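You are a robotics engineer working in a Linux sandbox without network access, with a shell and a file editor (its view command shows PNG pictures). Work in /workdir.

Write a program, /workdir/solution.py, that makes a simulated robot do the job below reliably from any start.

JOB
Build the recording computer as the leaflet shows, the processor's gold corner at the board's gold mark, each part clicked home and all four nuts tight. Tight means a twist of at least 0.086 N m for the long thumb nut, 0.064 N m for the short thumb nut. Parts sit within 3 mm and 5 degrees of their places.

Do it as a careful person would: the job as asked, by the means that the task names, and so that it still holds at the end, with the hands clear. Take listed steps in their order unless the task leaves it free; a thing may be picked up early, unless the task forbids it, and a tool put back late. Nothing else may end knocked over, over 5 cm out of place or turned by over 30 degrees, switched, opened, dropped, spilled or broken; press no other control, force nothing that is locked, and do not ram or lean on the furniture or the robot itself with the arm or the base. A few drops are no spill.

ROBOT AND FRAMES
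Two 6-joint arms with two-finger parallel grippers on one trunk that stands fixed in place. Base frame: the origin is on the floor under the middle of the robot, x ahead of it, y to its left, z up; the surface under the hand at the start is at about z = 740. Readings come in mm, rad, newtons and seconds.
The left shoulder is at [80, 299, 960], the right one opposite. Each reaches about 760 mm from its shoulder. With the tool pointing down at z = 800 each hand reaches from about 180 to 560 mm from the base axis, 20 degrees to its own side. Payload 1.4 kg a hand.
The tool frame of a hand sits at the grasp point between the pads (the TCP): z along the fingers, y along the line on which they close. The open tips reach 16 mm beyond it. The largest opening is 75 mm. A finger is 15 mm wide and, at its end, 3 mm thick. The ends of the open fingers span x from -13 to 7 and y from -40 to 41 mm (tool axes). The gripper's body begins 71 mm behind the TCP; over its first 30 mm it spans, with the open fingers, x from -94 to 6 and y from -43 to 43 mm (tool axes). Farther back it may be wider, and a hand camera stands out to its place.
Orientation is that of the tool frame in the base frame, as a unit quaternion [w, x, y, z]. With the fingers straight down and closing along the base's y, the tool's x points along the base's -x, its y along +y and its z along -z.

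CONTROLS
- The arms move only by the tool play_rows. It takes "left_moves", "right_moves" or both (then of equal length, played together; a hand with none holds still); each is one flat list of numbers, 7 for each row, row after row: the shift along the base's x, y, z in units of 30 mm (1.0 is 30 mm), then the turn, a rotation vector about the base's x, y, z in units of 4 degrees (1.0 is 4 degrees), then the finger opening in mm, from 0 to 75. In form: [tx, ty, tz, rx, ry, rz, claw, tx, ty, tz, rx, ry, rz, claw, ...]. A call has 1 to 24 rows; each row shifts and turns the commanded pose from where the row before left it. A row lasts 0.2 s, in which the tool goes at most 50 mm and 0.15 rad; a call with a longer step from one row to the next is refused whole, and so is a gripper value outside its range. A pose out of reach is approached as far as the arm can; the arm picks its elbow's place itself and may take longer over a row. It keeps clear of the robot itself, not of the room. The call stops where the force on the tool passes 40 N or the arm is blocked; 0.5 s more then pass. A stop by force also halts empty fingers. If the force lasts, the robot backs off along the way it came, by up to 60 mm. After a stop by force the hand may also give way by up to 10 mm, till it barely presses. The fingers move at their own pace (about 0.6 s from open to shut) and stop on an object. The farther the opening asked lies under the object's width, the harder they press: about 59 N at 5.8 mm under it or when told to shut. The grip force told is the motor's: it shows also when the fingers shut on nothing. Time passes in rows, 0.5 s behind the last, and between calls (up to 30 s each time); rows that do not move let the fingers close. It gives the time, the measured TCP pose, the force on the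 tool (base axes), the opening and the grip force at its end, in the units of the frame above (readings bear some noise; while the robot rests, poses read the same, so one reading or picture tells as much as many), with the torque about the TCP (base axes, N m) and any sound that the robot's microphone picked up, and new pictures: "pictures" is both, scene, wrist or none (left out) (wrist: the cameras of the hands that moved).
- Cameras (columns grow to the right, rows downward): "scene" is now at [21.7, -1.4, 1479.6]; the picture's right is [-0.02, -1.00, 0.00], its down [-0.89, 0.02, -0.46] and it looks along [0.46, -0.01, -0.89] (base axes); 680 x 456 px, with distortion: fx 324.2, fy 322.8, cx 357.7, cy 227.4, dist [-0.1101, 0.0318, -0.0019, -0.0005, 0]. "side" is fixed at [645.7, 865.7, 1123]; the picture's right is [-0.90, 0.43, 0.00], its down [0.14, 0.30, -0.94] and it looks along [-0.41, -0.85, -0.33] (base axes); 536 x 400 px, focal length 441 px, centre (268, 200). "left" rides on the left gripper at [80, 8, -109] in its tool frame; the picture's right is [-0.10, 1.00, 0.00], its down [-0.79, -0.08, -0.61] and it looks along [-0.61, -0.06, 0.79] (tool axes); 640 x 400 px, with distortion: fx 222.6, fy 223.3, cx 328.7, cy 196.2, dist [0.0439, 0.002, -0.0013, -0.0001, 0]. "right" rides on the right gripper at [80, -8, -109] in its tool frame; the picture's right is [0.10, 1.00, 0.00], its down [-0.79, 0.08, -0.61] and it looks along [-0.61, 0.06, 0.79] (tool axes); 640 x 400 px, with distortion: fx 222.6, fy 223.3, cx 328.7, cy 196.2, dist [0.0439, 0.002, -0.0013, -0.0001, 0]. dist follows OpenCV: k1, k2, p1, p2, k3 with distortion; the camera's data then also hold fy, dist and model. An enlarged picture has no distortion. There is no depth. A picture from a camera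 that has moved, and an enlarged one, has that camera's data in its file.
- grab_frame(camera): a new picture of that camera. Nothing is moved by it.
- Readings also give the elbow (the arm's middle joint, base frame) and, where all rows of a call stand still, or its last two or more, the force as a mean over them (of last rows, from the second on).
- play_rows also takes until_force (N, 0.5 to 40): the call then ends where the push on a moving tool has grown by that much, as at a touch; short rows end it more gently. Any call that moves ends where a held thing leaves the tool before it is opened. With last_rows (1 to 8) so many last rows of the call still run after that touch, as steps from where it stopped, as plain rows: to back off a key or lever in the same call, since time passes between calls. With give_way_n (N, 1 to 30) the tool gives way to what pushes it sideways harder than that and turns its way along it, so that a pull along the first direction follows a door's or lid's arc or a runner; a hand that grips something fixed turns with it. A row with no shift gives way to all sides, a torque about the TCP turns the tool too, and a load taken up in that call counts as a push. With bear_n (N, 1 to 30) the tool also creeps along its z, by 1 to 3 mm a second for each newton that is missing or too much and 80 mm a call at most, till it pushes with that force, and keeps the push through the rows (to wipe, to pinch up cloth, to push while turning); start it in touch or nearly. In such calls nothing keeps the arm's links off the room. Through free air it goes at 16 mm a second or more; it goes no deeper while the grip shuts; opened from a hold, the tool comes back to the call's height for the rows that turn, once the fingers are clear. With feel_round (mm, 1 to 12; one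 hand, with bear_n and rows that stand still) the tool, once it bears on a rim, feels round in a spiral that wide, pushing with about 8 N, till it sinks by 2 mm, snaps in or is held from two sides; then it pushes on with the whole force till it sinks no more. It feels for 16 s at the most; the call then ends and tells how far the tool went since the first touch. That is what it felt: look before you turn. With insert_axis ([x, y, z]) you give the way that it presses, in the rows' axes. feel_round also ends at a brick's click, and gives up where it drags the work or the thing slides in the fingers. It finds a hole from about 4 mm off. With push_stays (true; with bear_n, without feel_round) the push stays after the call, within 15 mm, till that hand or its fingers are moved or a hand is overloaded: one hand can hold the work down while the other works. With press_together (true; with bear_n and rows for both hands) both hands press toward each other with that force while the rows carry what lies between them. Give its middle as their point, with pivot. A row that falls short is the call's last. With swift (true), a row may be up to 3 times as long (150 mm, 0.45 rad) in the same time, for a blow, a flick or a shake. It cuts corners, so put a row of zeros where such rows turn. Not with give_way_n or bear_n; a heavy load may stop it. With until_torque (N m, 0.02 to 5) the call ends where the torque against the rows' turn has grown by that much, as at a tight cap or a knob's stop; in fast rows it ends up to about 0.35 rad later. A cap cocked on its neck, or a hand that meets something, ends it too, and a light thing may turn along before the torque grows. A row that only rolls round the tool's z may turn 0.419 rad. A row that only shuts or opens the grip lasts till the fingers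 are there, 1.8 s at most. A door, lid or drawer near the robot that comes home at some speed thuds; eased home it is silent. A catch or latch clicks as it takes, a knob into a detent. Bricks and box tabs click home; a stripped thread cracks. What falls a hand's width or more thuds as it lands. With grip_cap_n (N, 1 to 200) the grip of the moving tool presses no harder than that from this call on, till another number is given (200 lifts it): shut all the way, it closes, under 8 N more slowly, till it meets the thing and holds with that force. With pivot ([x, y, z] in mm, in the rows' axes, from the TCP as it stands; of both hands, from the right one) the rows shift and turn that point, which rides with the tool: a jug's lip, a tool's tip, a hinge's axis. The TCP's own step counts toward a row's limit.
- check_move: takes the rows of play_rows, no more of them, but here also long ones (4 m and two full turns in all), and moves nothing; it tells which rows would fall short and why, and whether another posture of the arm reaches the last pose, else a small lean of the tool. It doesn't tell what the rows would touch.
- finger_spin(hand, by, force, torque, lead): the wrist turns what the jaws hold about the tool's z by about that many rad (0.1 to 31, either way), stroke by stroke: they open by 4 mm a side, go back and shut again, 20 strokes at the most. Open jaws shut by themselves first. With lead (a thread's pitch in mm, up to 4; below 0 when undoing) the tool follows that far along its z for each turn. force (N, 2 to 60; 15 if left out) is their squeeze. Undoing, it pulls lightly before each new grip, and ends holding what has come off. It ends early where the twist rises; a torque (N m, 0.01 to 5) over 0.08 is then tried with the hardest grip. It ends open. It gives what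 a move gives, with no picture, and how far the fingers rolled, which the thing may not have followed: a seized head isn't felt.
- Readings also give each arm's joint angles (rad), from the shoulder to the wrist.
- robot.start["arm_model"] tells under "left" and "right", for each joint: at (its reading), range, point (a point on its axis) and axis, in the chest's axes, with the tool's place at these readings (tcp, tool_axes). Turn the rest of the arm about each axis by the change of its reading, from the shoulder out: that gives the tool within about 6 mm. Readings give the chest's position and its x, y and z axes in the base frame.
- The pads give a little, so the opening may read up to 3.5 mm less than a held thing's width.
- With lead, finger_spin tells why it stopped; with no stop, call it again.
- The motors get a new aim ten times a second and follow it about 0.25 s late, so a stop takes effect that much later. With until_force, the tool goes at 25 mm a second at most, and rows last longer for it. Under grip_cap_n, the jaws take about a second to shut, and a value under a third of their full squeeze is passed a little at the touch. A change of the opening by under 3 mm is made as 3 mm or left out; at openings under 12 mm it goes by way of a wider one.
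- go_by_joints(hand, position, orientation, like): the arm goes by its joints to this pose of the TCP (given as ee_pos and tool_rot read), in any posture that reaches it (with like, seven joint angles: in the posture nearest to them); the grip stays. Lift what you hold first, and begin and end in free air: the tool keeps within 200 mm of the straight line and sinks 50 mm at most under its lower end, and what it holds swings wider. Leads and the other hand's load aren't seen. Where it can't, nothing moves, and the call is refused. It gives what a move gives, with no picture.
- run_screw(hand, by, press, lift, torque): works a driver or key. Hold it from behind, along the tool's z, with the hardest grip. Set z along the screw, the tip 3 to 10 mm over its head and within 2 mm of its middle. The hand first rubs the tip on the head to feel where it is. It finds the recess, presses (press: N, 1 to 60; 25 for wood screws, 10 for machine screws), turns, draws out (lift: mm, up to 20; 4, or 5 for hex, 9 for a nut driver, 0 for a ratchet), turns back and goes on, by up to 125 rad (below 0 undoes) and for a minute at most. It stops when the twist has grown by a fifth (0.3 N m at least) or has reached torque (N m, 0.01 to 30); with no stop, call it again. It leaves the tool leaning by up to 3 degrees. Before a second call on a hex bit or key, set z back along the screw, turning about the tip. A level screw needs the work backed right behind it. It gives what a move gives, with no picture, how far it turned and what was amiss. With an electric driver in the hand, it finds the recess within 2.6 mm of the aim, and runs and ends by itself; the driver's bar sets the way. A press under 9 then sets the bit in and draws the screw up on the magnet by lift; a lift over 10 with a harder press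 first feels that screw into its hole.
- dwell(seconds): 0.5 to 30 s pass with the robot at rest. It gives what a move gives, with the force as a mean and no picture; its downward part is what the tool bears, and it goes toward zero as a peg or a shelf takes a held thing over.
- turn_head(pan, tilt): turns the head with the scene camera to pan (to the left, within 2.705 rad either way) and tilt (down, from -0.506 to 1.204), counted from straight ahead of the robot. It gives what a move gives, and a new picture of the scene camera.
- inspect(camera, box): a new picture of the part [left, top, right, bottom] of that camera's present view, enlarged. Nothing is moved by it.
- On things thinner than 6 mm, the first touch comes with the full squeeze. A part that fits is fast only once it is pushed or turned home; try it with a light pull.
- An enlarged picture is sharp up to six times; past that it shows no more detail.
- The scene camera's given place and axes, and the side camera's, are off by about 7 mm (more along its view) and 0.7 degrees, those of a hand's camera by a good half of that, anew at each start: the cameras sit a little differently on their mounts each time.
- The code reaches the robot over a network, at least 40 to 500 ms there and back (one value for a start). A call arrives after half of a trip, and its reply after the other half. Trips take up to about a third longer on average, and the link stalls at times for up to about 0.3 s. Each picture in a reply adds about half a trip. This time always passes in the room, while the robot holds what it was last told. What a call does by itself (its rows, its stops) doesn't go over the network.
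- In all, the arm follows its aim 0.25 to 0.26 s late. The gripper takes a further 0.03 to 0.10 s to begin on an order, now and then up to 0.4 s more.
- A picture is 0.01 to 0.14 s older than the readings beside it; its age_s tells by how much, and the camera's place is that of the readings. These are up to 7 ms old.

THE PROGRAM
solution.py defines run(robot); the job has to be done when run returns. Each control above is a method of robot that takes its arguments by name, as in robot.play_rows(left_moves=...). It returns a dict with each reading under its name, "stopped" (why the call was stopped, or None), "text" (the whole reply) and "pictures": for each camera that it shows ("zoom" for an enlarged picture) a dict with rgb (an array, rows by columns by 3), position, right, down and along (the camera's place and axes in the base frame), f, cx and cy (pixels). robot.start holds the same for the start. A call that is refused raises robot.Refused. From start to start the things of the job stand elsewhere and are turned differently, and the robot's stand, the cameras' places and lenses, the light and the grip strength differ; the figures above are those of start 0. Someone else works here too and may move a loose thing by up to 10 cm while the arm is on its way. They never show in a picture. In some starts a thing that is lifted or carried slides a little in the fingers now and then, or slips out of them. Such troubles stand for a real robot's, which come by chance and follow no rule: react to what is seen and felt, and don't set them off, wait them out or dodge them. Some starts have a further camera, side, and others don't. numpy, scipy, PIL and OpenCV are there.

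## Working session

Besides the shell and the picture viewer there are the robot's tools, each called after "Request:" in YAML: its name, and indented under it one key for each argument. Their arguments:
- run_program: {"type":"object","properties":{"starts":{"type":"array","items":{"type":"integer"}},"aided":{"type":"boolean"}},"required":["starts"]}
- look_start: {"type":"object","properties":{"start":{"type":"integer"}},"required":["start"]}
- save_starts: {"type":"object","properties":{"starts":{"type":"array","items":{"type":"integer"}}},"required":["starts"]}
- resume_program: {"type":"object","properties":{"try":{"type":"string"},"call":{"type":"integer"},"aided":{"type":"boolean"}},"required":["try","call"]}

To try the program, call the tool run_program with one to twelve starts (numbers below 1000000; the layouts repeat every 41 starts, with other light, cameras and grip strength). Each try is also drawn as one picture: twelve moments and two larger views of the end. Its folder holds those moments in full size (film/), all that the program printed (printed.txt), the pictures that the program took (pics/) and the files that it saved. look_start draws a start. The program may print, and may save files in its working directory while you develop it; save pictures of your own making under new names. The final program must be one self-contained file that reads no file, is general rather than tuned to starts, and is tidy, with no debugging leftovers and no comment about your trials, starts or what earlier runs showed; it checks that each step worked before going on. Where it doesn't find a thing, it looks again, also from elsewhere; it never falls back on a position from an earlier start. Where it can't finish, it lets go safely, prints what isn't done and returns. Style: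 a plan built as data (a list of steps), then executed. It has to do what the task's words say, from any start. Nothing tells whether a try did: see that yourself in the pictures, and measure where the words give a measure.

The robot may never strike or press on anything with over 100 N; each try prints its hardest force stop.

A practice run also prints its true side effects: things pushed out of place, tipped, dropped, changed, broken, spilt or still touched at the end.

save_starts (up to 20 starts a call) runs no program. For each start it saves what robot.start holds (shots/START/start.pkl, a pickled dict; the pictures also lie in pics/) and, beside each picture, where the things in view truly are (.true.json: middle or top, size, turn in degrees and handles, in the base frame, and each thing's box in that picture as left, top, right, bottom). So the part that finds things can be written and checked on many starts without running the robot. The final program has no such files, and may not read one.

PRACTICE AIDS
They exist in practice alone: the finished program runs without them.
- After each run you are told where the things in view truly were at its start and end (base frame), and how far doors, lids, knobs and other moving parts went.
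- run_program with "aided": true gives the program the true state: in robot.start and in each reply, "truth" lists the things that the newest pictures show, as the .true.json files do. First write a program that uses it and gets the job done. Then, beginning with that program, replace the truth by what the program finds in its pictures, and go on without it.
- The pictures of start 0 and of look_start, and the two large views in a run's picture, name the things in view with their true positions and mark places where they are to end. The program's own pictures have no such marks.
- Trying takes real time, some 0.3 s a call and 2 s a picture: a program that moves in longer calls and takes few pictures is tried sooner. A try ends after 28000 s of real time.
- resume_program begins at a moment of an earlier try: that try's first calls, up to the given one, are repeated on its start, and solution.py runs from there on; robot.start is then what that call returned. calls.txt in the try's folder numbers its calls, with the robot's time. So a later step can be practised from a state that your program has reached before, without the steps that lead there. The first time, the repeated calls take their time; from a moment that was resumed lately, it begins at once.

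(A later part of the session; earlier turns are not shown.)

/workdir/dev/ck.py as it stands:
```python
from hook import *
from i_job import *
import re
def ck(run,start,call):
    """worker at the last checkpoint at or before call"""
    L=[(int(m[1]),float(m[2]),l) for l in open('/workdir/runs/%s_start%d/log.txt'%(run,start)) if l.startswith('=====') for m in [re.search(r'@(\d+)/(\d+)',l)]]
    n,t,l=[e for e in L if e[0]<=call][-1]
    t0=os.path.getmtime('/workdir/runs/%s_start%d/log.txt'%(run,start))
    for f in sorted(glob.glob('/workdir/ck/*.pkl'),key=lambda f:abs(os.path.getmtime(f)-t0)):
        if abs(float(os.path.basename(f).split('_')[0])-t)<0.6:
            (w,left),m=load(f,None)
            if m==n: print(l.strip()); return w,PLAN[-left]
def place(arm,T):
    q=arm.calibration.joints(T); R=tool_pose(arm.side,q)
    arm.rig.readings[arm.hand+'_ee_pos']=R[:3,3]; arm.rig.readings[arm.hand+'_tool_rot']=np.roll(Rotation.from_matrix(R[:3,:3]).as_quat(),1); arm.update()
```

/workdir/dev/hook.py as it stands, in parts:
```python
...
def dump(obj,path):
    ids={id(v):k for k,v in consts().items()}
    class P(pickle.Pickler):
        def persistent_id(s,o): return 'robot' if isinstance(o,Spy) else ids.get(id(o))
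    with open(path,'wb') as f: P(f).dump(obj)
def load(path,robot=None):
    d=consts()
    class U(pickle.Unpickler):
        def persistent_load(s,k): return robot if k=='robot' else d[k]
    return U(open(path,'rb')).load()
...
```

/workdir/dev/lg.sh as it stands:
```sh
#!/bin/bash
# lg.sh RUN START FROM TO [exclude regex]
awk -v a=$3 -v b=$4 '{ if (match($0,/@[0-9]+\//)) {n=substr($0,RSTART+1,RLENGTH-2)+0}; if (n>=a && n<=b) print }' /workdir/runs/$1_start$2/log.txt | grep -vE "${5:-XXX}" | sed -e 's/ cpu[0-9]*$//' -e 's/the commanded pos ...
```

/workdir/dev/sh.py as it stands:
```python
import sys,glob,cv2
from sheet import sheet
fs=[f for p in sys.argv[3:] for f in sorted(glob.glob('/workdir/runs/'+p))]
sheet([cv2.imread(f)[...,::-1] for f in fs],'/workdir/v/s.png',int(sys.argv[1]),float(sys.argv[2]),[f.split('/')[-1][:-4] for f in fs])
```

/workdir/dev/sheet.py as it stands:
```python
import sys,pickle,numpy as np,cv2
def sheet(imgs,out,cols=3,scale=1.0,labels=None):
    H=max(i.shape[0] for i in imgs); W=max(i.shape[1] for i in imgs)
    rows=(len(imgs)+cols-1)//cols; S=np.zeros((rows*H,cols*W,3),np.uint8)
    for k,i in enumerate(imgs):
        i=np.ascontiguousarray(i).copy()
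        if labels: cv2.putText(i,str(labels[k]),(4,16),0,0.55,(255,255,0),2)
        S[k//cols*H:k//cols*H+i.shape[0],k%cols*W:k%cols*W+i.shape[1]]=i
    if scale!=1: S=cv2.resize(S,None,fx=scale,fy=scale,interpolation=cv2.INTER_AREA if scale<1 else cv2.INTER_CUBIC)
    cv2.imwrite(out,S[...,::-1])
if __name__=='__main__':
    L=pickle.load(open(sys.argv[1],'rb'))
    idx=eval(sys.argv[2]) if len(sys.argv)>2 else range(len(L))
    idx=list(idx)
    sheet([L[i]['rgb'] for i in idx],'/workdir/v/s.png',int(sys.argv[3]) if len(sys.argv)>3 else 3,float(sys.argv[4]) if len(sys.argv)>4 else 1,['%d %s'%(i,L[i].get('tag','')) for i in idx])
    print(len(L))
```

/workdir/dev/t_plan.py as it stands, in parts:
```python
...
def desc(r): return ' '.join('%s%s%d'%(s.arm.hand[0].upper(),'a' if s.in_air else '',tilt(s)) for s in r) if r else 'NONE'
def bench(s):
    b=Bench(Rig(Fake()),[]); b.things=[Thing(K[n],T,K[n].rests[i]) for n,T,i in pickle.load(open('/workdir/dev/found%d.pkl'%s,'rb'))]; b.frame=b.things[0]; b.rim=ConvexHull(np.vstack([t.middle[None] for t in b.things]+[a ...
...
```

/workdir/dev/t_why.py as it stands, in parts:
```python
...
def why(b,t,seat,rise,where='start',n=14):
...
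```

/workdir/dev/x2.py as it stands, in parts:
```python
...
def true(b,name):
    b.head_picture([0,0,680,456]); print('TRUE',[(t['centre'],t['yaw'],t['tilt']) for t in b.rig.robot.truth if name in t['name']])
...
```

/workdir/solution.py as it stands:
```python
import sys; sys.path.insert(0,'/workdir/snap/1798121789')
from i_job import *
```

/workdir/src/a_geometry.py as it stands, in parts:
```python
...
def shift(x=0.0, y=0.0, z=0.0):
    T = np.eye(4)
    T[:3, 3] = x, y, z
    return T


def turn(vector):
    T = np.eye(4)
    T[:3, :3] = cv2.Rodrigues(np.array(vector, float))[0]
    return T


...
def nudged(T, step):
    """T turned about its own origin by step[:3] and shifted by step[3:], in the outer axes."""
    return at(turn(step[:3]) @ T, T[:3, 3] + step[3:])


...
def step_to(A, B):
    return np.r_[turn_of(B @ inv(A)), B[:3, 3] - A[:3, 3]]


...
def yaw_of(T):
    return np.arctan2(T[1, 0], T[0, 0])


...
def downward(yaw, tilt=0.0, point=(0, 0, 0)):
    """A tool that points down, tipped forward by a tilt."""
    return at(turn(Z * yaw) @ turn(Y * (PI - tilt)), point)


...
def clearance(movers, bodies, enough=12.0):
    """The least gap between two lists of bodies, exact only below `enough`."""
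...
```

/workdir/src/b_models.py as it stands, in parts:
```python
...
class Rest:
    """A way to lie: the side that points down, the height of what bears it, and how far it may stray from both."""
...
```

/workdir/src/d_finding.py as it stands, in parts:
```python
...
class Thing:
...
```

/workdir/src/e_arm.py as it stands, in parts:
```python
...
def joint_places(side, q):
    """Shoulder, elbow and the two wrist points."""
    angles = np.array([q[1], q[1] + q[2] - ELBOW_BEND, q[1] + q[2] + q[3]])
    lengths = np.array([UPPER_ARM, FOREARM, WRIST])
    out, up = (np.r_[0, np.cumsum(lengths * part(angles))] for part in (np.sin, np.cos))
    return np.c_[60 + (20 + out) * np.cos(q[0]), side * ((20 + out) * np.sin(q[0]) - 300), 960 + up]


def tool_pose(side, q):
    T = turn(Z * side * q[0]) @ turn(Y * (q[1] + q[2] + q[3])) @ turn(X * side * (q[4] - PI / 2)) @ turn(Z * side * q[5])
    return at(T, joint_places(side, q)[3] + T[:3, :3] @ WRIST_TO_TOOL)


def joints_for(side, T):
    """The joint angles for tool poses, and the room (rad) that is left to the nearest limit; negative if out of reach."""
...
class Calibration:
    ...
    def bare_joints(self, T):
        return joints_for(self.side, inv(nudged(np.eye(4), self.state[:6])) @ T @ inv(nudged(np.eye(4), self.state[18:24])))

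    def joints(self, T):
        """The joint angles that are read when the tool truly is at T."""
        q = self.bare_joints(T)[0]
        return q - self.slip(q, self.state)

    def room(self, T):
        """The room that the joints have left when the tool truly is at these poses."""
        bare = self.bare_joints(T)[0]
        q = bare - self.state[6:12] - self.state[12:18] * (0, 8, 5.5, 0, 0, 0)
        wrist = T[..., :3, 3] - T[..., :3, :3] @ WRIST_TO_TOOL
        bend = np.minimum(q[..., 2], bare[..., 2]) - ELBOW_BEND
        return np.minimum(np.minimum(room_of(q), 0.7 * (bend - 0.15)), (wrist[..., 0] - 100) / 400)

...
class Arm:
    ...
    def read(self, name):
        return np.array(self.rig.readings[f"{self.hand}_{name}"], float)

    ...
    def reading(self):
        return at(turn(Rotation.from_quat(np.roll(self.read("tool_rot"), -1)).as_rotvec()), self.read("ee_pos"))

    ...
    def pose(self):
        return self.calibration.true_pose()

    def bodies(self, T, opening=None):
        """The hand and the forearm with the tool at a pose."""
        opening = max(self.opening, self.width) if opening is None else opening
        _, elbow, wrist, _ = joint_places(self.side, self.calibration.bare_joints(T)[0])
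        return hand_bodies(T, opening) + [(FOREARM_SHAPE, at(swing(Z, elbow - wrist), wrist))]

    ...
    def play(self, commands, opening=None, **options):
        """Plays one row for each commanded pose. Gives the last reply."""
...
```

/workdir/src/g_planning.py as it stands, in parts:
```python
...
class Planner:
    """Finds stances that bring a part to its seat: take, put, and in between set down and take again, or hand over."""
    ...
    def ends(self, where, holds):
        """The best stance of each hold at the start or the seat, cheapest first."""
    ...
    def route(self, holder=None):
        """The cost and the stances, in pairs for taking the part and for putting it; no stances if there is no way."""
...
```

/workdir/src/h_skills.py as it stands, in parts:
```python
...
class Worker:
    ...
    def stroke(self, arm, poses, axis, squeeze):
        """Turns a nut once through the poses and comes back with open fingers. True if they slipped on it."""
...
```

```bash
cd /workdir/dev && cat > t_lim.py <<'EOF'
from ck import *
for s,c,seat in ((4,1210,POSTS[0]),(4,1400,POSTS[1])):
    w,step=ck('030',s,c); fr=w.bench.frame.pose; S=shift(*seat,92 if s==4 else 43.3)
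    nut=Thing(SHORT_NUT if s==4 else LONG_NUT,fr@S,Rest(-Z))
    w.bench.things=[t for t in w.bench.things if norm(t.middle-nut.middle)>10]+[nut]
    st,span=Planner(w.bench,nut,fr@S,0).stroke(); cal=st.arm.calibration
    T=shift(z=30)@st.tool; print(T,cal.joints(T),cal.bare_joints(T)[0],cal.room(T),joint_places(-1,cal.joints(T)))
    for t in w.bench.things:
        g=clearance(st.arm.bodies(T,28),[t.body],60)
        if g<60 or t.kind is LEAFLET: print(t.kind.name,round(g,1),t.pose[:3,3],np.degrees(yaw_of(t.pose)))
EOF
python t_lim.py; tail -1 ../runs/030_start4/truth.txt | tr ';' '\n' | head -30; python -c "
import json;print([ (t['name'],t.get('centre'),t.get('size'),t.get('yaw')) for t in json.load(open('/workdir/shots/4/pics/000_scene.true.json')) if 'leaf' in t['name']])"; python -c "
import pickle;print(pickle.load(open('/workdir/shots/0/start.pkl','rb'))['arm_model']['left'])"
```

```text
===== screw on short nut 2 @1203/2228 cpu313
[[ -0.44  -0.86   0.25 540.1 ]
 [ -0.75   0.51   0.43 109.59]
 [ -0.5    0.    -0.87 882.74]
 [  0.     0.     0.     1.  ]] [0.46 1.15 0.43 1.48 2.13 1.57] [0.44 1.17 0.42 1.53 2.08 1.5 ] 0.021717508660686266 [[  77.93  291.14  960.  ]
 [ 293.79  184.51 1068.32]
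 [ 513.9    75.78 1126.23]
 [ 519.37   73.08 1052.48]]
frame 21.0 [401.37  57.16 740.  ] 179.54633198577827
leaflet 60 [640.28 -51.36 739.99] -2.8871174172631267
sound card 33.7 [543.19 159.14 769.  ] 179.54633198577824
graphics card 24.7 [542.83 114.24 769.  ] 179.54633198577827
short nut 12.3 [542.83 114.24 832.  ] 179.54633198577827
===== click in drive 1 @1369/2618 cpu330
[[ -0.26  -0.96   0.07 542.54]
 [ -0.93   0.27   0.25 156.8 ]
 [ -0.26   0.    -0.97 883.77]
 [  0.     0.     0.     1.  ]] [0.28 1.1  0.5  1.51 1.87 1.67] [0.26 1.12 0.49 1.56 1.83 1.59] 0.034337032539042855 [[  79.21  294.42  960.  ]
 [ 305.19  228.77 1079.65]
 [ 542.26  159.91 1131.45]
 [ 544.36  159.29 1057.49]]
frame 24.5 [401.37  57.16 740.  ] 179.54633198577827
leaflet 60 [640.28 -51.36 739.99] -2.8871174172631267
sound card 31.7 [543.19 159.14 769.  ] 179.54633198577824
graphics card 36.3 [542.83 114.24 769.  ] 179.54633198577827
short nut 32.4 [542.83 114.24 834.11] 179.54633198577827
short nut 15.7 [543.19 159.14 832.  ] 179.54633198577827
1477 open computer frame [393.0, 65.0, 791.0] y-180.0 t0
 processor [411.0, 15.0, 774.0] y-180.0 t0
 heat sink [412.0, 16.0, 797.0] y0.0 t1
 long thumb nut [463.0, 16.0, 806.0] y-63.0 t0
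 long thumb nut [359.0, 15.0, 807.0] y-174.0 t0
 cooling fan [413.0, 16.0, 823.0] y-90.0 t1
 memory stick [307.0, 23.0, 786.0] y180.0 t0
 memory stick [515.0, 24.0, 786.0] y-180.0 t0
 memory stick [329.0, 24.0, 786.0] y180.0 t0
 memory stick [493.0, 24.0, 786.0] y-180.0 t1
 chip cooler [328.0, 147.0, 777.0] y0.0 t0
 graphics card [473.0, 129.0, 800.0] y180.0 t2
 sound card [492.0, 172.0, 801.0] y179.0 t0
 short thumb nut [552.0, 124.0, 841.0] y103.0 t0
 short thumb nut [551.0, 169.0, 841.0] y127.0 t0
 drive [266.0, 35.0, 803.0] y0.0 t0
{'at': [0.05829, 0.30212, 0.0, 1.53292, 1.30638, 1.57097, 0.05603], 'range': [[-2.58309, 3.01942], [-1.53589, 2.05949], [0.0, 0.0], [0.03491, 3.05433], [-1.53589, 1.53589], [0.03491, 3.10669], [-2.05949, 2.05949]], 'point': [[60.0, 300.0, -40.9], [80.0, 298.8, 0.0], [80.0, 298.8, 0.0], [158.4, 294.2, 252.0], [410.1, 279.5, 246.0], [449.6, 277.3, 172.0], [410.1, 279.6, 136.7]], 'axis': [[0.0, 0.0, -1.0], [0.0582, 0.9983, 0.0], [0.0, 0.0, 0.0], [0.0582, 0.9983, 0.0], [0.0582, 0.9983, 0.0], [0.9983, -0.0582, 0.0001], [-0.0001, -0.0002, 1.0]], 'slides': [False, False, False, False, False, False, False], 'tcp': [366.2, 279.7, 5.7], 'tool_axes': [[-1.0, 0.0022, -0.0001], [0.0022, 1.0, 0.0002], [0.0001, 0.0002, -1.0]]}Traceback (most recent call last):
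  File "<string>", line 2, in <module>
    import json;print([ (t['name'],t.get('centre'),t.get('size'),t.get('yaw')) for t in json.load(open('/workdir/shots/4/pics/000_scene.true.json')) if 'leaf' in t['name']])
                                                                                                                                                                  ~^^^^^^^^
TypeError: string indices must be integers, not 'str'
```

```bash
cd /workdir && W=200 dev/lg.sh 030 2 0 130 "look|frame|views|press"; head -1 runs/030_start2/truth.txt | tr ';' '\n'; python dev/sh.py 3 0.75 '030_start2/o00[3-6]*'
```

```text
survey [('pin board', (0.27))] missing [] @29/10
 travel left 14 [330. 330. 950.] tilt 0 @29/10
 travel left 9 [420. 400. 930.] tilt 17 @35/41
 travel left 12 [360. 200. 930.] tilt 0 @37/46
 travel left 8 [330. 330. 950.] tilt 0 @39/50
 travel left 14 [ 200. 560. 1000.] tilt 0 @41/53
 travel right 15 [ 330. -330. 950.] tilt 0 @42/57
 travel right 9 [ 420. -400. 930.] tilt 17 @48/64
 travel right 12 [ 360. -200. 930.] tilt 0 @50/68
 travel right 8 [ 330. -330. 950.] tilt 0 @52/72
===== seat the processor @55/76
route 1.0 ['r15', 'r15'] @55/76
 travel right 15 [ 394.7 -266.4 815.2] tilt 15 @55/76
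 sight processor [((0.0), 0.0)] 26 [0.0 -0.1 0.0|0.0 0.0 0.0]
 seek processor
TROUBLE Astray the processor is not as it was seen @58/82
 travel right 25 [ 200. -560. 1000.] tilt 0 @58/82
survey [('card rack', (0.37)), ('pin board', (0.27))] missing [] @85/101
route inf @85/101
 travel right 25 [ 406.9 -224.3 868.1] tilt 0 @85/101
 sight processor [((0.0), 0.0)] 0.0 [0.2 0.1 0.0|-0.0 0.0 -0.0]
 seek processor
TROUBLE Astray the processor is not as it was seen @90/128
 travel right 25 [ 200. -560. 1000.] tilt 0 @90/128
survey [('stand', (0.46)), ('card rack', (0.36)), ('pin board', (0.26))] missing ['processor'] @117/144
 travel right 32 [ 200. -286.7 915. ] tilt 0 @117/144
TROUBLE Trouble the right arm did not get there: None @119/177
 travel right 2 [ 200. -286.7 915. ] tilt 0 @119/177
TROUBLE Trouble the right arm did not get there: None @120/178
 travel right 30 [ 200. -560. 1000.] tilt 0 @120/178
1 open computer frame [306.0, 127.0, 791.0] y-94.0 t0
 processor [389.0, -265.0, 769.0] y-73.0 t0
 heat sink [529.0, -122.0, 760.0] y79.0 t0
 long thumb nut [268.0, -108.0, 763.0] y-11.0 t0
 long thumb nut [218.0, -164.0, 773.0] y-112.0 t0
 cooling fan [418.0, -122.0, 750.0] y-96.0 t0
 memory stick [500.0, 457.0, 766.0] y-74.0 t3
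 memory stick [509.0, 424.0, 766.0] y-74.0 t3
 memory stick [518.0, 393.0, 766.0] y-74.0 t3
 memory stick [527.0, 362.0, 766.0] y-74.0 t3
 chip cooler [353.0, -112.0, 750.0] y0.0 t0
 graphics card [288.0, 440.0, 780.0] y-83.0 t1
 sound card [214.0, 537.0, 757.0] y-93.0 t89
 short thumb nut [212.0, -261.0, 759.0] y-144.0 t0
 short thumb nut [286.0, -208.0, 748.0] y-92.0 t0
 drive [405.0, -315.0, 795.0] y-73.0 t0
```

View /workdir/v/s.png

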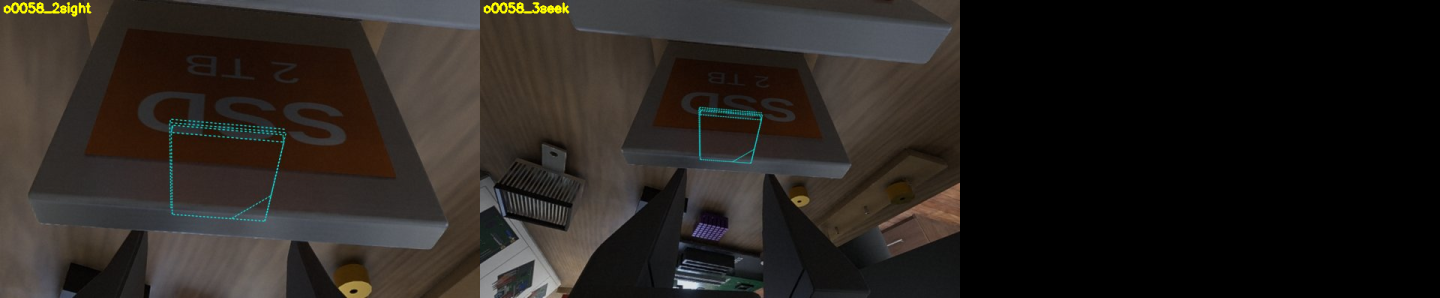

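```bash
cd /workdir && cat dev/t_why.py; W=200 dev/lg.sh 030 3 955 975 "look|frame|views|press"; W=200 dev/lg.sh 030 5 860 990 "look|frame|views|press"; for s in 3 5; do grep -o "sound card [^;]*" runs/030_start$s/truth.txt | uniq | head -8; grep -o "graphics card [^;]*" runs/030_start$s/truth.txt | uniq | head -1; done; python dev/sh.py 3 0.75 '030_start3/o0961*' '030_start3/o0973*' '030_start5/o08[6-9]*' '030_start5/o090*'
```

```text
from t_plan import *
def why(b,t,seat,rise,where='start',n=14):
    p=Planner(b,t,b.frame.pose@seat,rise); out=[]
    names={id(x.kind.shape):x.kind.name for x in b.things}; names[id(TABLE_TOP)]='table'; names[id(TRUNK)]='trunk'
    for h in p.holds:
        c=p.costs(h,where)[0]
        for k in np.flatnonzero(np.isfinite(c)):
            s=Stance(*h,p.places[where][0],t.kind.likenesses[k]); worst=[]
            for mm in (0,15,30+rise*(where=='seat')):
                B=s.arm.bodies(s.away(mm)@s.tool,opening_for(s.grasp,3))
                for i,m in enumerate(B):
                    for o in p.obstacles: worst.append((clearance([m],[o],12)-(5 if i>1 else -0.8*(mm==0)),['f','f','palm','arm'][i],names[id(o[0])],mm))
            w=min(worst); out.append((round(w[0],1),s.arm.hand[0],tilt(s),round(float(s.arm.calibration.room(s.tool)),2),s.grasp.width,s.grasp.pose[:3,3].round(),*w[1:]))
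    out.sort(key=lambda e:-e[0]); print(len(out),t.middle.round(),t.pose[:3,2].round(2)); [print('  ',*o) for o in out[:n]]
if __name__=='__main__':
    for s,i in eval(sys.argv[1]):
        b=bench(s); kind,seat,rise=STEPS[i]; t=[t for t in b.things if t.kind is kind][0]; print(s,kind.name); why(b,t,seat,rise,*sys.argv[2:3],n=7)
===== click in the sound card @956/1538
route inf @956/1538
 travel left 29 [223.7 381.9 904.6] tilt 0 @956/1538
 sight sound card [((0.73), (0.74))] 8 [-0.1 0.4 0.1|-0.4 -0.7 -0.1]
TROUBLE Trouble the sound card cannot be brought to its place as it lies @961/1550
route inf @961/1550
 travel left 1 [223.6 381.3 904.6] tilt 0 @961/1550
 sight sound card [((0.73), (0.73))] 8 [-0.0 -0.0 -0.0|0.0 0.3 0.1]
TROUBLE Trouble the sound card cannot be brought to its place as it lies @965/1557
route inf @965/1557
 travel left 1 [223.6 381.6 904.7] tilt 0 @965/1557
 sight sound card [((0.72), (0.73))] 8 [0.0 0.0 0.1|-0.3 -0.3 -0.1]
TROUBLE Trouble the sound card cannot be brought to its place as it lies @969/1564
route inf @969/1564
 travel left 1 [223.4 381.3 904.6] tilt 0 @969/1564
 sight sound card [((0.74), (0.74))] 8 [-0.0 -0.1 -0.1|0.2 -0.1 -0.0]
TROUBLE Trouble the sound card cannot be brought to its place as it lies @973/1570
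 travel left 23 [ 200. 560. 1000.] tilt 0 @973/1570
===== click in the sound card @862/1667
route 5.2 ['l39', 'la42', 'ra61', 'r15'] @862/1667
 travel right 41 [ 200. -560. 1000.] tilt 0 @862/1667
 travel left 28 [262.5 499.3 806.2] tilt 39 @864/1680
 sight sound card [((0.13), (0.24))] 0 [0.5 -1.0 0.4|4.7 2.6 13.0]
 seek sound card ((0.67), '[8.7 1.6 5.9|60.9 68.1 -2.6]')
TROUBLE Astray the sound card is not as it was seen @868/1688
 travel left 27 [ 200. 560. 1000.] tilt 0 @868/1688
survey [('sound card', (0.56)), ('card rack', (0.47))] missing [] @897/1701
route 5.5 ['l19', 'la38', 'ra62', 'r30'] @897/1701
 travel left 18 [327.5 610.7 789.8] tilt 19 @897/1701
 sight sound card [((0.67), (0.7))] 0 [0.3 -0.1 0.5|-1.9 -2.3 2.3]
 sight sound card [((0.69), (0.69))] 0 [0.0 -0.1 0.1|-0.0 0.1 0.1]
 grip left 42.1 39 F [-1. -1.5 4. ] [0.1 -0.1 -0.3|-0.1 0.1 1.1] @906/1754
TROUBLE Astray the sound card was not caught @908/1757
 travel left 19 [ 200. 560. 1000.] tilt 0 @908/1757
survey [('sound card', (0.57)), ('card rack', (0.47))] missing [] @936/1762
route 6.1 ['l4', 'la29', 'ra62', 'r15'] @936/1762
 travel left 16 [331.8 584.4 788.2] tilt 4 @936/1762
 sight sound card [((0.67), (0.71))] 0 [0.7 -0.1 0.6|-2.2 -2.3 2.4]
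 sight sound card [((0.68), (0.68))] 0 [0.1 -0.2 -0.0|-0.0 -0.0 0.2]
 grip left 42.1 39 F [2.4 2.3 3. ] [0.2 -0.5 0.1|-0.3 0.3 0.3] @946/1814
TROUBLE Astray the sound card was not caught @948/1817
 travel left 16 [ 200. 560. 1000.] tilt 0 @948/1817
survey [('sound card', (0.55)), ('card rack', (0.47))] missing [] @976/1821
route 7.1 ['l4', 'la35', 'ra59', 'r30'] @976/1821
 travel left 15 [323.8 614.7 788.3] tilt 4 @976/1821
 sight sound card [((0.68), (0.73))] 0 [0.2 0.2 -0.1|-1.9 -3.8 4.6]
 sight sound card [((0.7), (0.74))] 0 [0.9 -1.6 -0.8|1.0 0.7 -0.6]
 grip left 42.1 39 F [-1.1 -1.7 0.9] [-0.1 -0.3 -0.2|0.4 -0.3 0.0] @986/1871
TROUBLE Astray the sound card was not caught @988/1874
 travel left 15 [ 200. 560. 1000.] tilt 0 @988/1874
sound card [210.0, 422.0, 779.0] y-77.0 t0
graphics card [271.0, 416.0, 780.0] y-77.0 t1
sound card [249.0, 543.0, 757.0] y-83.0 t90
sound card [315.0, 616.0, 748.0] y-77.0 t90
sound card [313.0, 616.0, 748.0] y-78.0 t89
sound card [314.0, 616.0, 748.0] y-78.0 t90
sound card [313.0, 616.0, 748.0] y-78.0 t89
sound card [312.0, 616.0, 748.0] y-77.0 t89
sound card [311.0, 616.0, 748.0] y-78.0 t88
sound card [311.0, 616.0, 748.0] y-78.0 t90
graphics card [479.0, 533.0, 752.0] y-172.0 t90
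```

View /workdir/v/s.png

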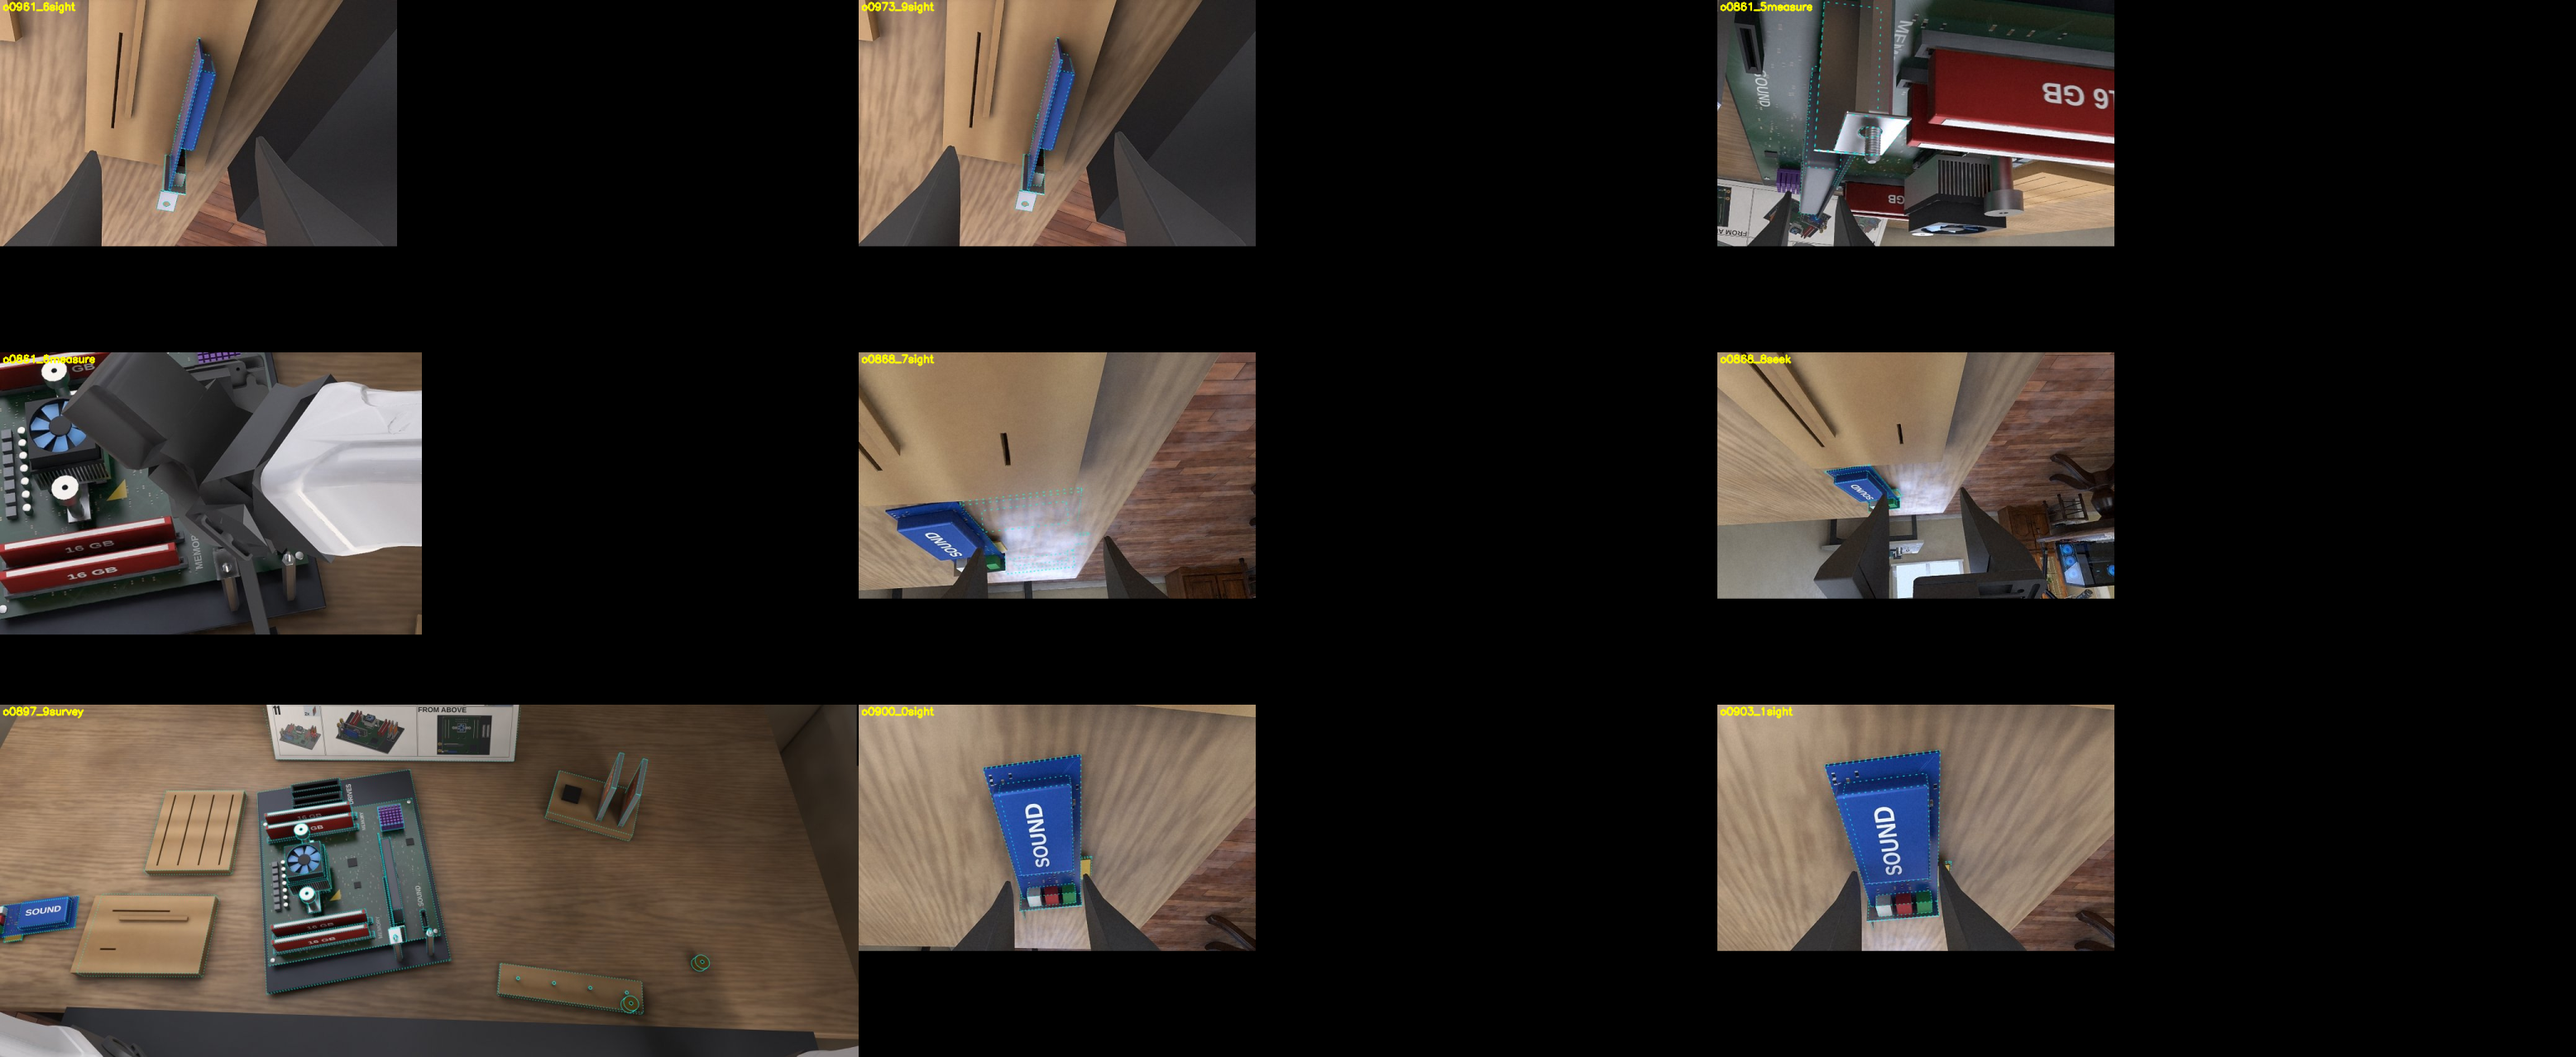

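```bash
cd /workdir/dev && cat > t_w2.py <<'EOF'
from ck import *
from t_why import why
run,s,c=sys.argv[1],int(sys.argv[2]),int(sys.argv[3])
w,step=ck(run,s,c); b=w.bench
for t in [t for t in b.things if t.kind is step.kind and t.seat is None]:
    print('frame',b.frame.pose[:2,3],np.degrees(yaw_of(b.frame.pose)))
    for wh in ('start','seat'): why(b,t,step.seat,step.rise,wh,8)
    p=Planner(b,t,b.frame.pose@step.seat,step.rise); t0=time.time(); cost,r=p.route()
    from t_plan import desc
    print(len(p.ends('start',p.holds)),len(p.ends('seat',p.holds)),cost,desc(r),round(time.time()-t0,1))
EOF
python t_w2.py 030 3 960; cat meas.py | head -60
```

```text
===== click in the sound card @956/1538 cpu209
frame [327.09 135.7 ] -4.093187465460002
33 [199. 425. 780.] [-0. -0.  1.]
   -0.4 l 30 0.33 11.8 [112.  -5.  45.] palm trunk 0
   -2.4 l 45 0.34 11.8 [89. -5. 52.] palm trunk 0
   -4.3 l 15 0.31 11.8 [109.  -5.  46.] palm trunk 0
   -5.8 l 45 0.23 11.8 [88. -5. 53.] palm trunk 0
   -5.9 l 30 0.32 11.8 [87. -5. 54.] palm trunk 0
   -6.0 l 30 0.29 11.8 [110.  -5.  46.] palm trunk 0
   -6.4 l 45 0.33 11.8 [71. -5. 52.] palm trunk 0
   -7.4 l 15 0.24 1.6 [44.  0. 62.] palm trunk 0
47 [199. 425. 780.] [-0. -0.  1.]
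   7 l 15 0.34 11.8 [60. -5. 56.] arm card rack 0
   7 l 0 0.46 11.8 [63. -5. 56.] arm card rack 0
   7 l 15 0.38 11.8 [66. -5. 55.] arm card rack 0
   7 l 15 0.39 11.8 [78. -5. 56.] arm card rack 0
   7 l 0 0.51 11.8 [81. -5. 56.] arm card rack 0
   7 l 15 0.33 11.8 [84. -5. 55.] arm card rack 0
   7 l 15 0.45 11.8 [103.  -5.  47.] arm card rack 0
   7 l 0 0.57 11.8 [106.  -5.  47.] arm card rack 0
1 28 inf NONE 5.0
import sys,time,pickle; sys.path.insert(0,'/workdir/src'); sys.path.insert(0,'/workdir/dev')
from c_vision import *
from sheet import sheet
np.set_printoptions(precision=2,suppress=True,linewidth=170)
def draw(pic,bodies,scale=1,crop=None,col=(0,255,255),size=(420,300)):
    """overlay; crop: world point + mm half width"""
    A=np.array([[scale,0,(scale-1)/2],[0,scale,(scale-1)/2]],float); out=tuple(int(v) for v in pic.size*scale)
    if crop is not None:
        c=pic.project(np.array([crop[0]],float))[0]; s=size[0]/2/(crop[1]/pic.grain(np.array([crop[0]],float))[0])
        A=np.array([[s,0,size[0]/2-s*c[0]],[0,s,size[1]/2-s*c[1]]]); out=size
    im=cv2.warpAffine(pic.rgb,A,out,flags=cv2.INTER_CUBIC)
    for k,(sh,T) in enumerate(bodies):
        _,P,t,w=visible_edges(pic,sh,T,bodies[:k]+bodies[k+1:])
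        for a,b in zip(pic.project(P-0.35*t),pic.project(P+0.35*t)):
            cv2.line(im,tuple(int(v) for v in (A@np.r_[a,1])*16),tuple(int(v) for v in (A@np.r_[b,1])*16),col,1,cv2.LINE_AA,4)
    return im
def shows(pic,P): 
    P=np.array([P],float); return pic.inside(pic.project(P),20)[0] and apply(inv(pic.pose),P)[0,2]>0
def tune(make,par,pose,pics,free_pose=(),bodies=(),reaches=(3,2,1.2,0.8,0.6),fixed=(),groups=False):
    par=dict(par); names=[n for n in par if n not in fixed]
    for reach in reaches:
      for it in range(2):
        sh=make(**par); alt=[make(**dict(par,**{n:par[n]+1e-3})) for n in names]; rows=[]
        gs=sorted({p.group for p in pics}) if groups else []
        for p in pics:
            keep,P,t,w=visible_edges(p,sh,pose,list(bodies))
            if len(P)<3: continue
            eye=apply(inv(pose),p.eye); ways,off,clear=edge_offsets(p,P,t,reach); o=sh.outline(eye)
            J=[]
            for a in alt:
                oa=a.outline(eye); J.append(((apply(pose,oa[keep,:3])-P)*ways).sum(1)*1e3 if len(oa)==len(o) else 0*off)
            Jp=np.einsum('ni,nij->nj',ways,rigid_slopes(P,pose[:3,3]))[:,list(free_pose)]
            Jg=np.zeros((len(P),6*len(gs)))
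            if gs: k=gs.index(p.group); Jg[:,6*k:6*k+6]=-np.einsum('ni,nij->nj',ways,rigid_slopes(P,p.eye))
            rows.append((np.c_[np.array(J).T.reshape(len(P),-1),Jp,Jg],off,w*clear/(p.grain(P)+.1)**2))
        J,off,w=(np.concatenate(c) for c in zip(*rows)); x=np.zeros(J.shape[1])
        D=np.diag(np.r_[np.ones(len(names)+len(free_pose))*2,np.tile([1e7,1e7,1e7,100,100,100],len(gs))])
        for _ in range(5):
            tr=w/(1+((off-J@x)/(0.3*reach))**2)**2; H=J.T@(J*tr[:,None])+D; x=np.linalg.solve(H,J.T@(tr*off))
        for n,v in zip(names,x): par[n]+=v
        s=np.zeros(6); s[list(free_pose)]=x[len(names):len(names)+len(free_pose)]; pose=nudged(pose,s)
        for p in pics:
            if gs: k=len(names)+len(free_pose)+6*gs.index(p.group); p.pose=nudged(p.pose,x[k:k+6])
    sd=np.sqrt(np.diag(np.linalg.inv(H)))
    print(' '.join('%s=%.2f%s'%(n,par[n],'?' if s>0.15 else '') for n,s in zip(names,sd)),'| pose',pose[:3,3],np.degrees(turn_of(pose)))
    return par,pose
def plane(pic,F,xs,ys,s,gamma=1.0,step=10):
    """rectified view on F's xy plane, y up, with ticks"""
    size=(int((xs[1]-xs[0])*s),int((ys[1]-ys[0])*s)); grid=F@shift(xs[0],ys[1],0)@np.diag([1/s,-1/s,1,1])
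    im,v=pic.plan_view(grid,size); im=(255*(im/255.)**gamma*v[...,None]).astype(np.uint8); ov=im.copy()
    for x in range(int(np.ceil(xs[0]/step))*step,xs[1],step):
        u=int(round((x-xs[0])*s)); cv2.putText(im,str(x),(u-8,10),0,0.35,(255,255,0),1)
        for y in range(int(np.ceil(ys[0]/step))*step,ys[1],step):
            w=int(round((ys[1]-y)*s)); cv2.drawMarker(im,(u,w),(0,255,255),cv2.MARKER_CROSS,4,1); cv2.putText(im,str(y),(0,w+4),0,0.35,(255,255,0),1)
    return im
```

```bash
cd /workdir && cat > exp/probe.py <<'EOF'
import sys; sys.path.insert(0,'/workdir/src'); sys.path.insert(0,'/workdir/dev')
from hook import *
from g_planning import *
import re
def run(robot):
    rig=Rig(robot); s=int(os.getcwd().split('start')[-1]); out=open('out.txt','w')
    def goq(arm,q):
        a=joints_for(arm.side,arm.reading)[0]; n=max(1,int(abs(q-a).max()/0.08)+1)
        return arm.play([tool_pose(arm.side,a+(q-a)*k/n) for k in range(1,n+1)])
    if s==4:
        arm=rig.arms[0]
        for q3,q5,q6 in ((0.5,1.87,1.67),(0.5,1.57,0),(1.0,1.87,1.67),(1.0,1.57,0),(1.0,1.3,-1.5),(1.0,1.57,2.0)):
            for q4 in (1.3,1.38,1.43,1.47,1.5,1.53,1.3):
                q=np.array([0.2,1.45-q3,q3,q4,q5,q6]); r=goq(arm,q)
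                print(q,np.degrees(joints_for(-1,arm.reading)[0]-q).round(1),arm.reading[:3,3].round(),arm.read('force'),arm.read('wrist_torque'),[l for l in r['text'].split('\n') if 'reach' in l],r['stopped'],file=out,flush=True)
        return
    rng=np.random.default_rng(s); data=[]; arm=rig.arms[s%2]; home=arm.command; sd=arm.side
    n=0
    while n<260:
        T=downward(rng.uniform(-1.5,1.5),rng.uniform(0,1.2),(rng.uniform(150,330),-sd*rng.uniform(-150,520),rng.uniform(750,1000)))@turn(Z*rng.uniform(-2,2))
        A=shift(130,0,60)@T
        if min(joints_for(sd,T)[1],joints_for(sd,A)[1])<0.05: continue
        qa,q0=joints_for(sd,A)[0],joints_for(sd,home)[0]
        P=[tool_pose(sd,q0+(qa-q0)*k/6) for k in range(1,7)]+[nudged(A,step_to(A,T)*k/18) for k in range(1,19)]
        rows=[]
        for a,b in zip([home]+P,P): st=step_to(a,b); rows+=[*st[3:]/30,*st[:3]/rad(4),40]
        try: r=robot.check_move(**{arm.hand+'_moves':[float(v) for v in rows]})
        except robot.Refused as e: print(e,file=out); n+=1; continue
        n+=1; data.append((sd,P,r['text']))
        if n<12: print(r['text'][:900],'\n',file=out)
    pickle.dump(data,open('probe.pkl','wb'))
EOF
cp exp/probe.py solution.py
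```

```text
(no output)
```

Request:
run_program:
  starts: [4,0,1]

```text
start 4: the program ran to its end; ended at 72 s after 43 calls; force stops 0; side effects: none; picture: runs/031_start4/film.png
truly, at the start (base frame, mm): open computer frame middle [393.0, 65.0, 791.0], turned -180.0 degrees; processor middle [468.0, -269.0, 769.0], turned -96.0 degrees; heat sink middle [371.0, -173.0, 760.0], turned -7.0 degrees; long thumb nut middle [213.0, -201.0, 773.0], turned 167.0 degrees; long thumb nut middle [232.0, -239.0, 773.0], turned -86.0 degrees; cooling fan middle [541.0, -472.0, 750.0], turned -67.0 degrees; memory stick middle [542.0, 401.0, 766.0], turned -90.0 degrees; memory stick middle [542.0, 367.0, 766.0], turned -90.0 degrees; memory stick middle [542.0, 335.0, 766.0], turned -90.0 degrees; memory stick middle [542.0, 303.0, 766.0], turned -90.0 degrees; chip cooler middle [328.0, -313.0, 750.0], turned -54.0 degrees; graphics card middle [435.0, 531.0, 752.0], turned -40.0 degrees; sound card middle [294.0, 343.0, 779.0], turned -72.0 degrees; short thumb nut middle [371.0, -248.0, 748.0], turned 74.0 degrees; short thumb nut middle [338.0, -377.0, 748.0], turned -142.0 degrees; drive middle [463.0, -321.0, 795.0], turned -96.0 degrees
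truly, at the end (base frame, mm): open computer frame middle [393.0, 65.0, 791.0], turned -180.0 degrees; processor middle [468.0, -269.0, 769.0], turned -96.0 degrees; heat sink middle [371.0, -173.0, 760.0], turned -7.0 degrees; long thumb nut middle [213.0, -201.0, 773.0], turned 167.0 degrees; long thumb nut middle [232.0, -239.0, 773.0], turned -86.0 degrees; cooling fan middle [541.0, -472.0, 750.0], turned -67.0 degrees; memory stick middle [542.0, 401.0, 766.0], turned -90.0 degrees; memory stick middle [542.0, 367.0, 766.0], turned -90.0 degrees; memory stick middle [542.0, 335.0, 766.0], turned -90.0 degrees; memory stick middle [542.0, 303.0, 766.0], turned -90.0 degrees; chip cooler middle [328.0, -313.0, 750.0], turned -54.0 degrees; graphics card middle [435.0, 531.0, 752.0], turned -40.0 degrees; sound card middle [294.0, 343.0, 779.0], turned -72.0 degrees; short thumb nut middle [371.0, -248.0, 748.0], turned 74.0 degrees; short thumb nut middle [338.0, -377.0, 748.0], turned -142.0 degrees; drive middle [463.0, -321.0, 795.0], turned -96.0 degrees

start 0: the program ran to its end; ended at 48 s after 260 calls; force stops 0; side effects: none; picture: runs/031_start0/film.png
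truly, at the start (base frame, mm): open computer frame middle [380.0, 40.0, 791.0], turned -89.0 degrees; processor middle [437.0, -381.0, 769.0], turned -66.0 degrees; heat sink middle [447.0, -242.0, 760.0], turned 163.0 degrees; long thumb nut middle [221.0, -200.0, 773.0], turned 39.0 degrees; long thumb nut middle [250.0, -271.0, 773.0], turned 56.0 degrees; cooling fan middle [556.0, -251.0, 750.0], turned -92.0 degrees; memory stick middle [521.0, 365.0, 766.0], turned -94.0 degrees; memory stick middle [518.0, 331.0, 766.0], turned -94.0 degrees; memory stick middle [515.0, 299.0, 766.0], turned -94.0 degrees; memory stick middle [513.0, 267.0, 766.0], turned -94.0 degrees; chip cooler middle [613.0, -114.0, 750.0], turned -8.0 degrees; graphics card middle [330.0, 373.0, 780.0], turned -85.0 degrees; sound card middle [270.0, 387.0, 779.0], turned -85.0 degrees; short thumb nut middle [343.0, -302.0, 748.0], turned -158.0 degrees; short thumb nut middle [322.0, -401.0, 748.0], turned -3.0 degrees; drive middle [458.0, -428.0, 795.0], turned -66.0 degrees
truly, at the end (base frame, mm): open computer frame middle [380.0, 40.0, 791.0], turned -89.0 degrees; processor middle [437.0, -381.0, 769.0], turned -66.0 degrees; heat sink middle [447.0, -242.0, 760.0], turned 163.0 degrees; long thumb nut middle [221.0, -200.0, 773.0], turned 39.0 degrees; long thumb nut middle [250.0, -271.0, 773.0], turned 56.0 degrees; cooling fan middle [556.0, -251.0, 750.0], turned -92.0 degrees; memory stick middle [521.0, 365.0, 766.0], turned -94.0 degrees; memory stick middle [518.0, 331.0, 766.0], turned -94.0 degrees; memory stick middle [515.0, 299.0, 766.0], turned -94.0 degrees; memory stick middle [513.0, 267.0, 766.0], turned -94.0 degrees; chip cooler middle [613.0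, -114.0, 750.0], turned -8.0 degrees; graphics card middle [330.0, 373.0, 780.0], turned -85.0 degrees; sound card middle [270.0, 387.0, 779.0], turned -85.0 degrees; short thumb nut middle [343.0, -302.0, 748.0], turned -158.0 degrees; short thumb nut middle [322.0, -401.0, 748.0], turned -3.0 degrees; drive middle [458.0, -428.0, 795.0], turned -66.0 degrees

start 1: the program ran to its end; ended at 111 s after 260 calls; force stops 0; side effects: none; picture: runs/031_start1/film.png
truly, at the start (base frame, mm): open computer frame middle [467.0, 14.0, 791.0], turned -97.0 degrees; processor middle [467.0, -239.0, 769.0], turned -69.0 degrees; heat sink middle [659.0, -497.0, 760.0], turned -25.0 degrees; long thumb nut middle [285.0, -72.0, 763.0], turned -83.0 degrees; long thumb nut middle [281.0, -157.0, 763.0], turned 118.0 degrees; cooling fan middle [509.0, -460.0, 750.0], turned 74.0 degrees; memory stick middle [523.0, 360.0, 766.0], turned -89.0 degrees; memory stick middle [524.0, 325.0, 766.0], turned -89.0 degrees; memory stick middle [525.0, 293.0, 766.0], turned -89.0 degrees; memory stick middle [526.0, 261.0, 766.0], turned -89.0 degrees; chip cooler middle [686.0, -351.0, 750.0], turned -64.0 degrees; graphics card middle [467.0, 481.0, 752.0], turned 142.0 degrees; sound card middle [314.0, 349.0, 779.0], turned -95.0 degrees; short thumb nut middle [267.0, -359.0, 758.0], turned -137.0 degrees; short thumb nut middle [339.0, -245.0, 748.0], turned 57.0 degrees; drive middle [485.0, -288.0, 795.0], turned -69.0 degrees
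truly, at the end (base frame, mm): open computer frame middle [467.0, 14.0, 791.0], turned -97.0 degrees; processor middle [467.0, -239.0, 769.0], turned -69.0 degrees; heat sink middle [659.0, -497.0, 760.0], turned -25.0 degrees; long thumb nut middle [285.0, -72.0, 763.0], turned -83.0 degrees; long thumb nut middle [281.0, -157.0, 763.0], turned 118.0 degrees; cooling fan middle [509.0, -460.0, 750.0], turned 74.0 degrees; memory stick middle [523.0, 360.0, 766.0], turned -89.0 degrees; memory stick middle [524.0, 325.0, 766.0], turned -89.0 degrees; memory stick middle [525.0, 293.0, 766.0], turned -89.0 degrees; memory stick middle [526.0, 261.0, 766.0], turned -89.0 degrees; chip cooler middle [686.0, -351.0, 750.0], turned -64.0 degrees; graphics card middle [467.0, 481.0, 752.0], turned 142.0 degrees; sound card middle [314.0, 349.0, 779.0], turned -95.0 degrees; short thumb nut middle [267.0, -359.0, 758.0], turned -137.0 degrees; short thumb nut middle [339.0, -245.0, 748.0], turned 57.0 degrees; drive middle [485.0, -288.0, 795.0], turned -69.0 degrees
```

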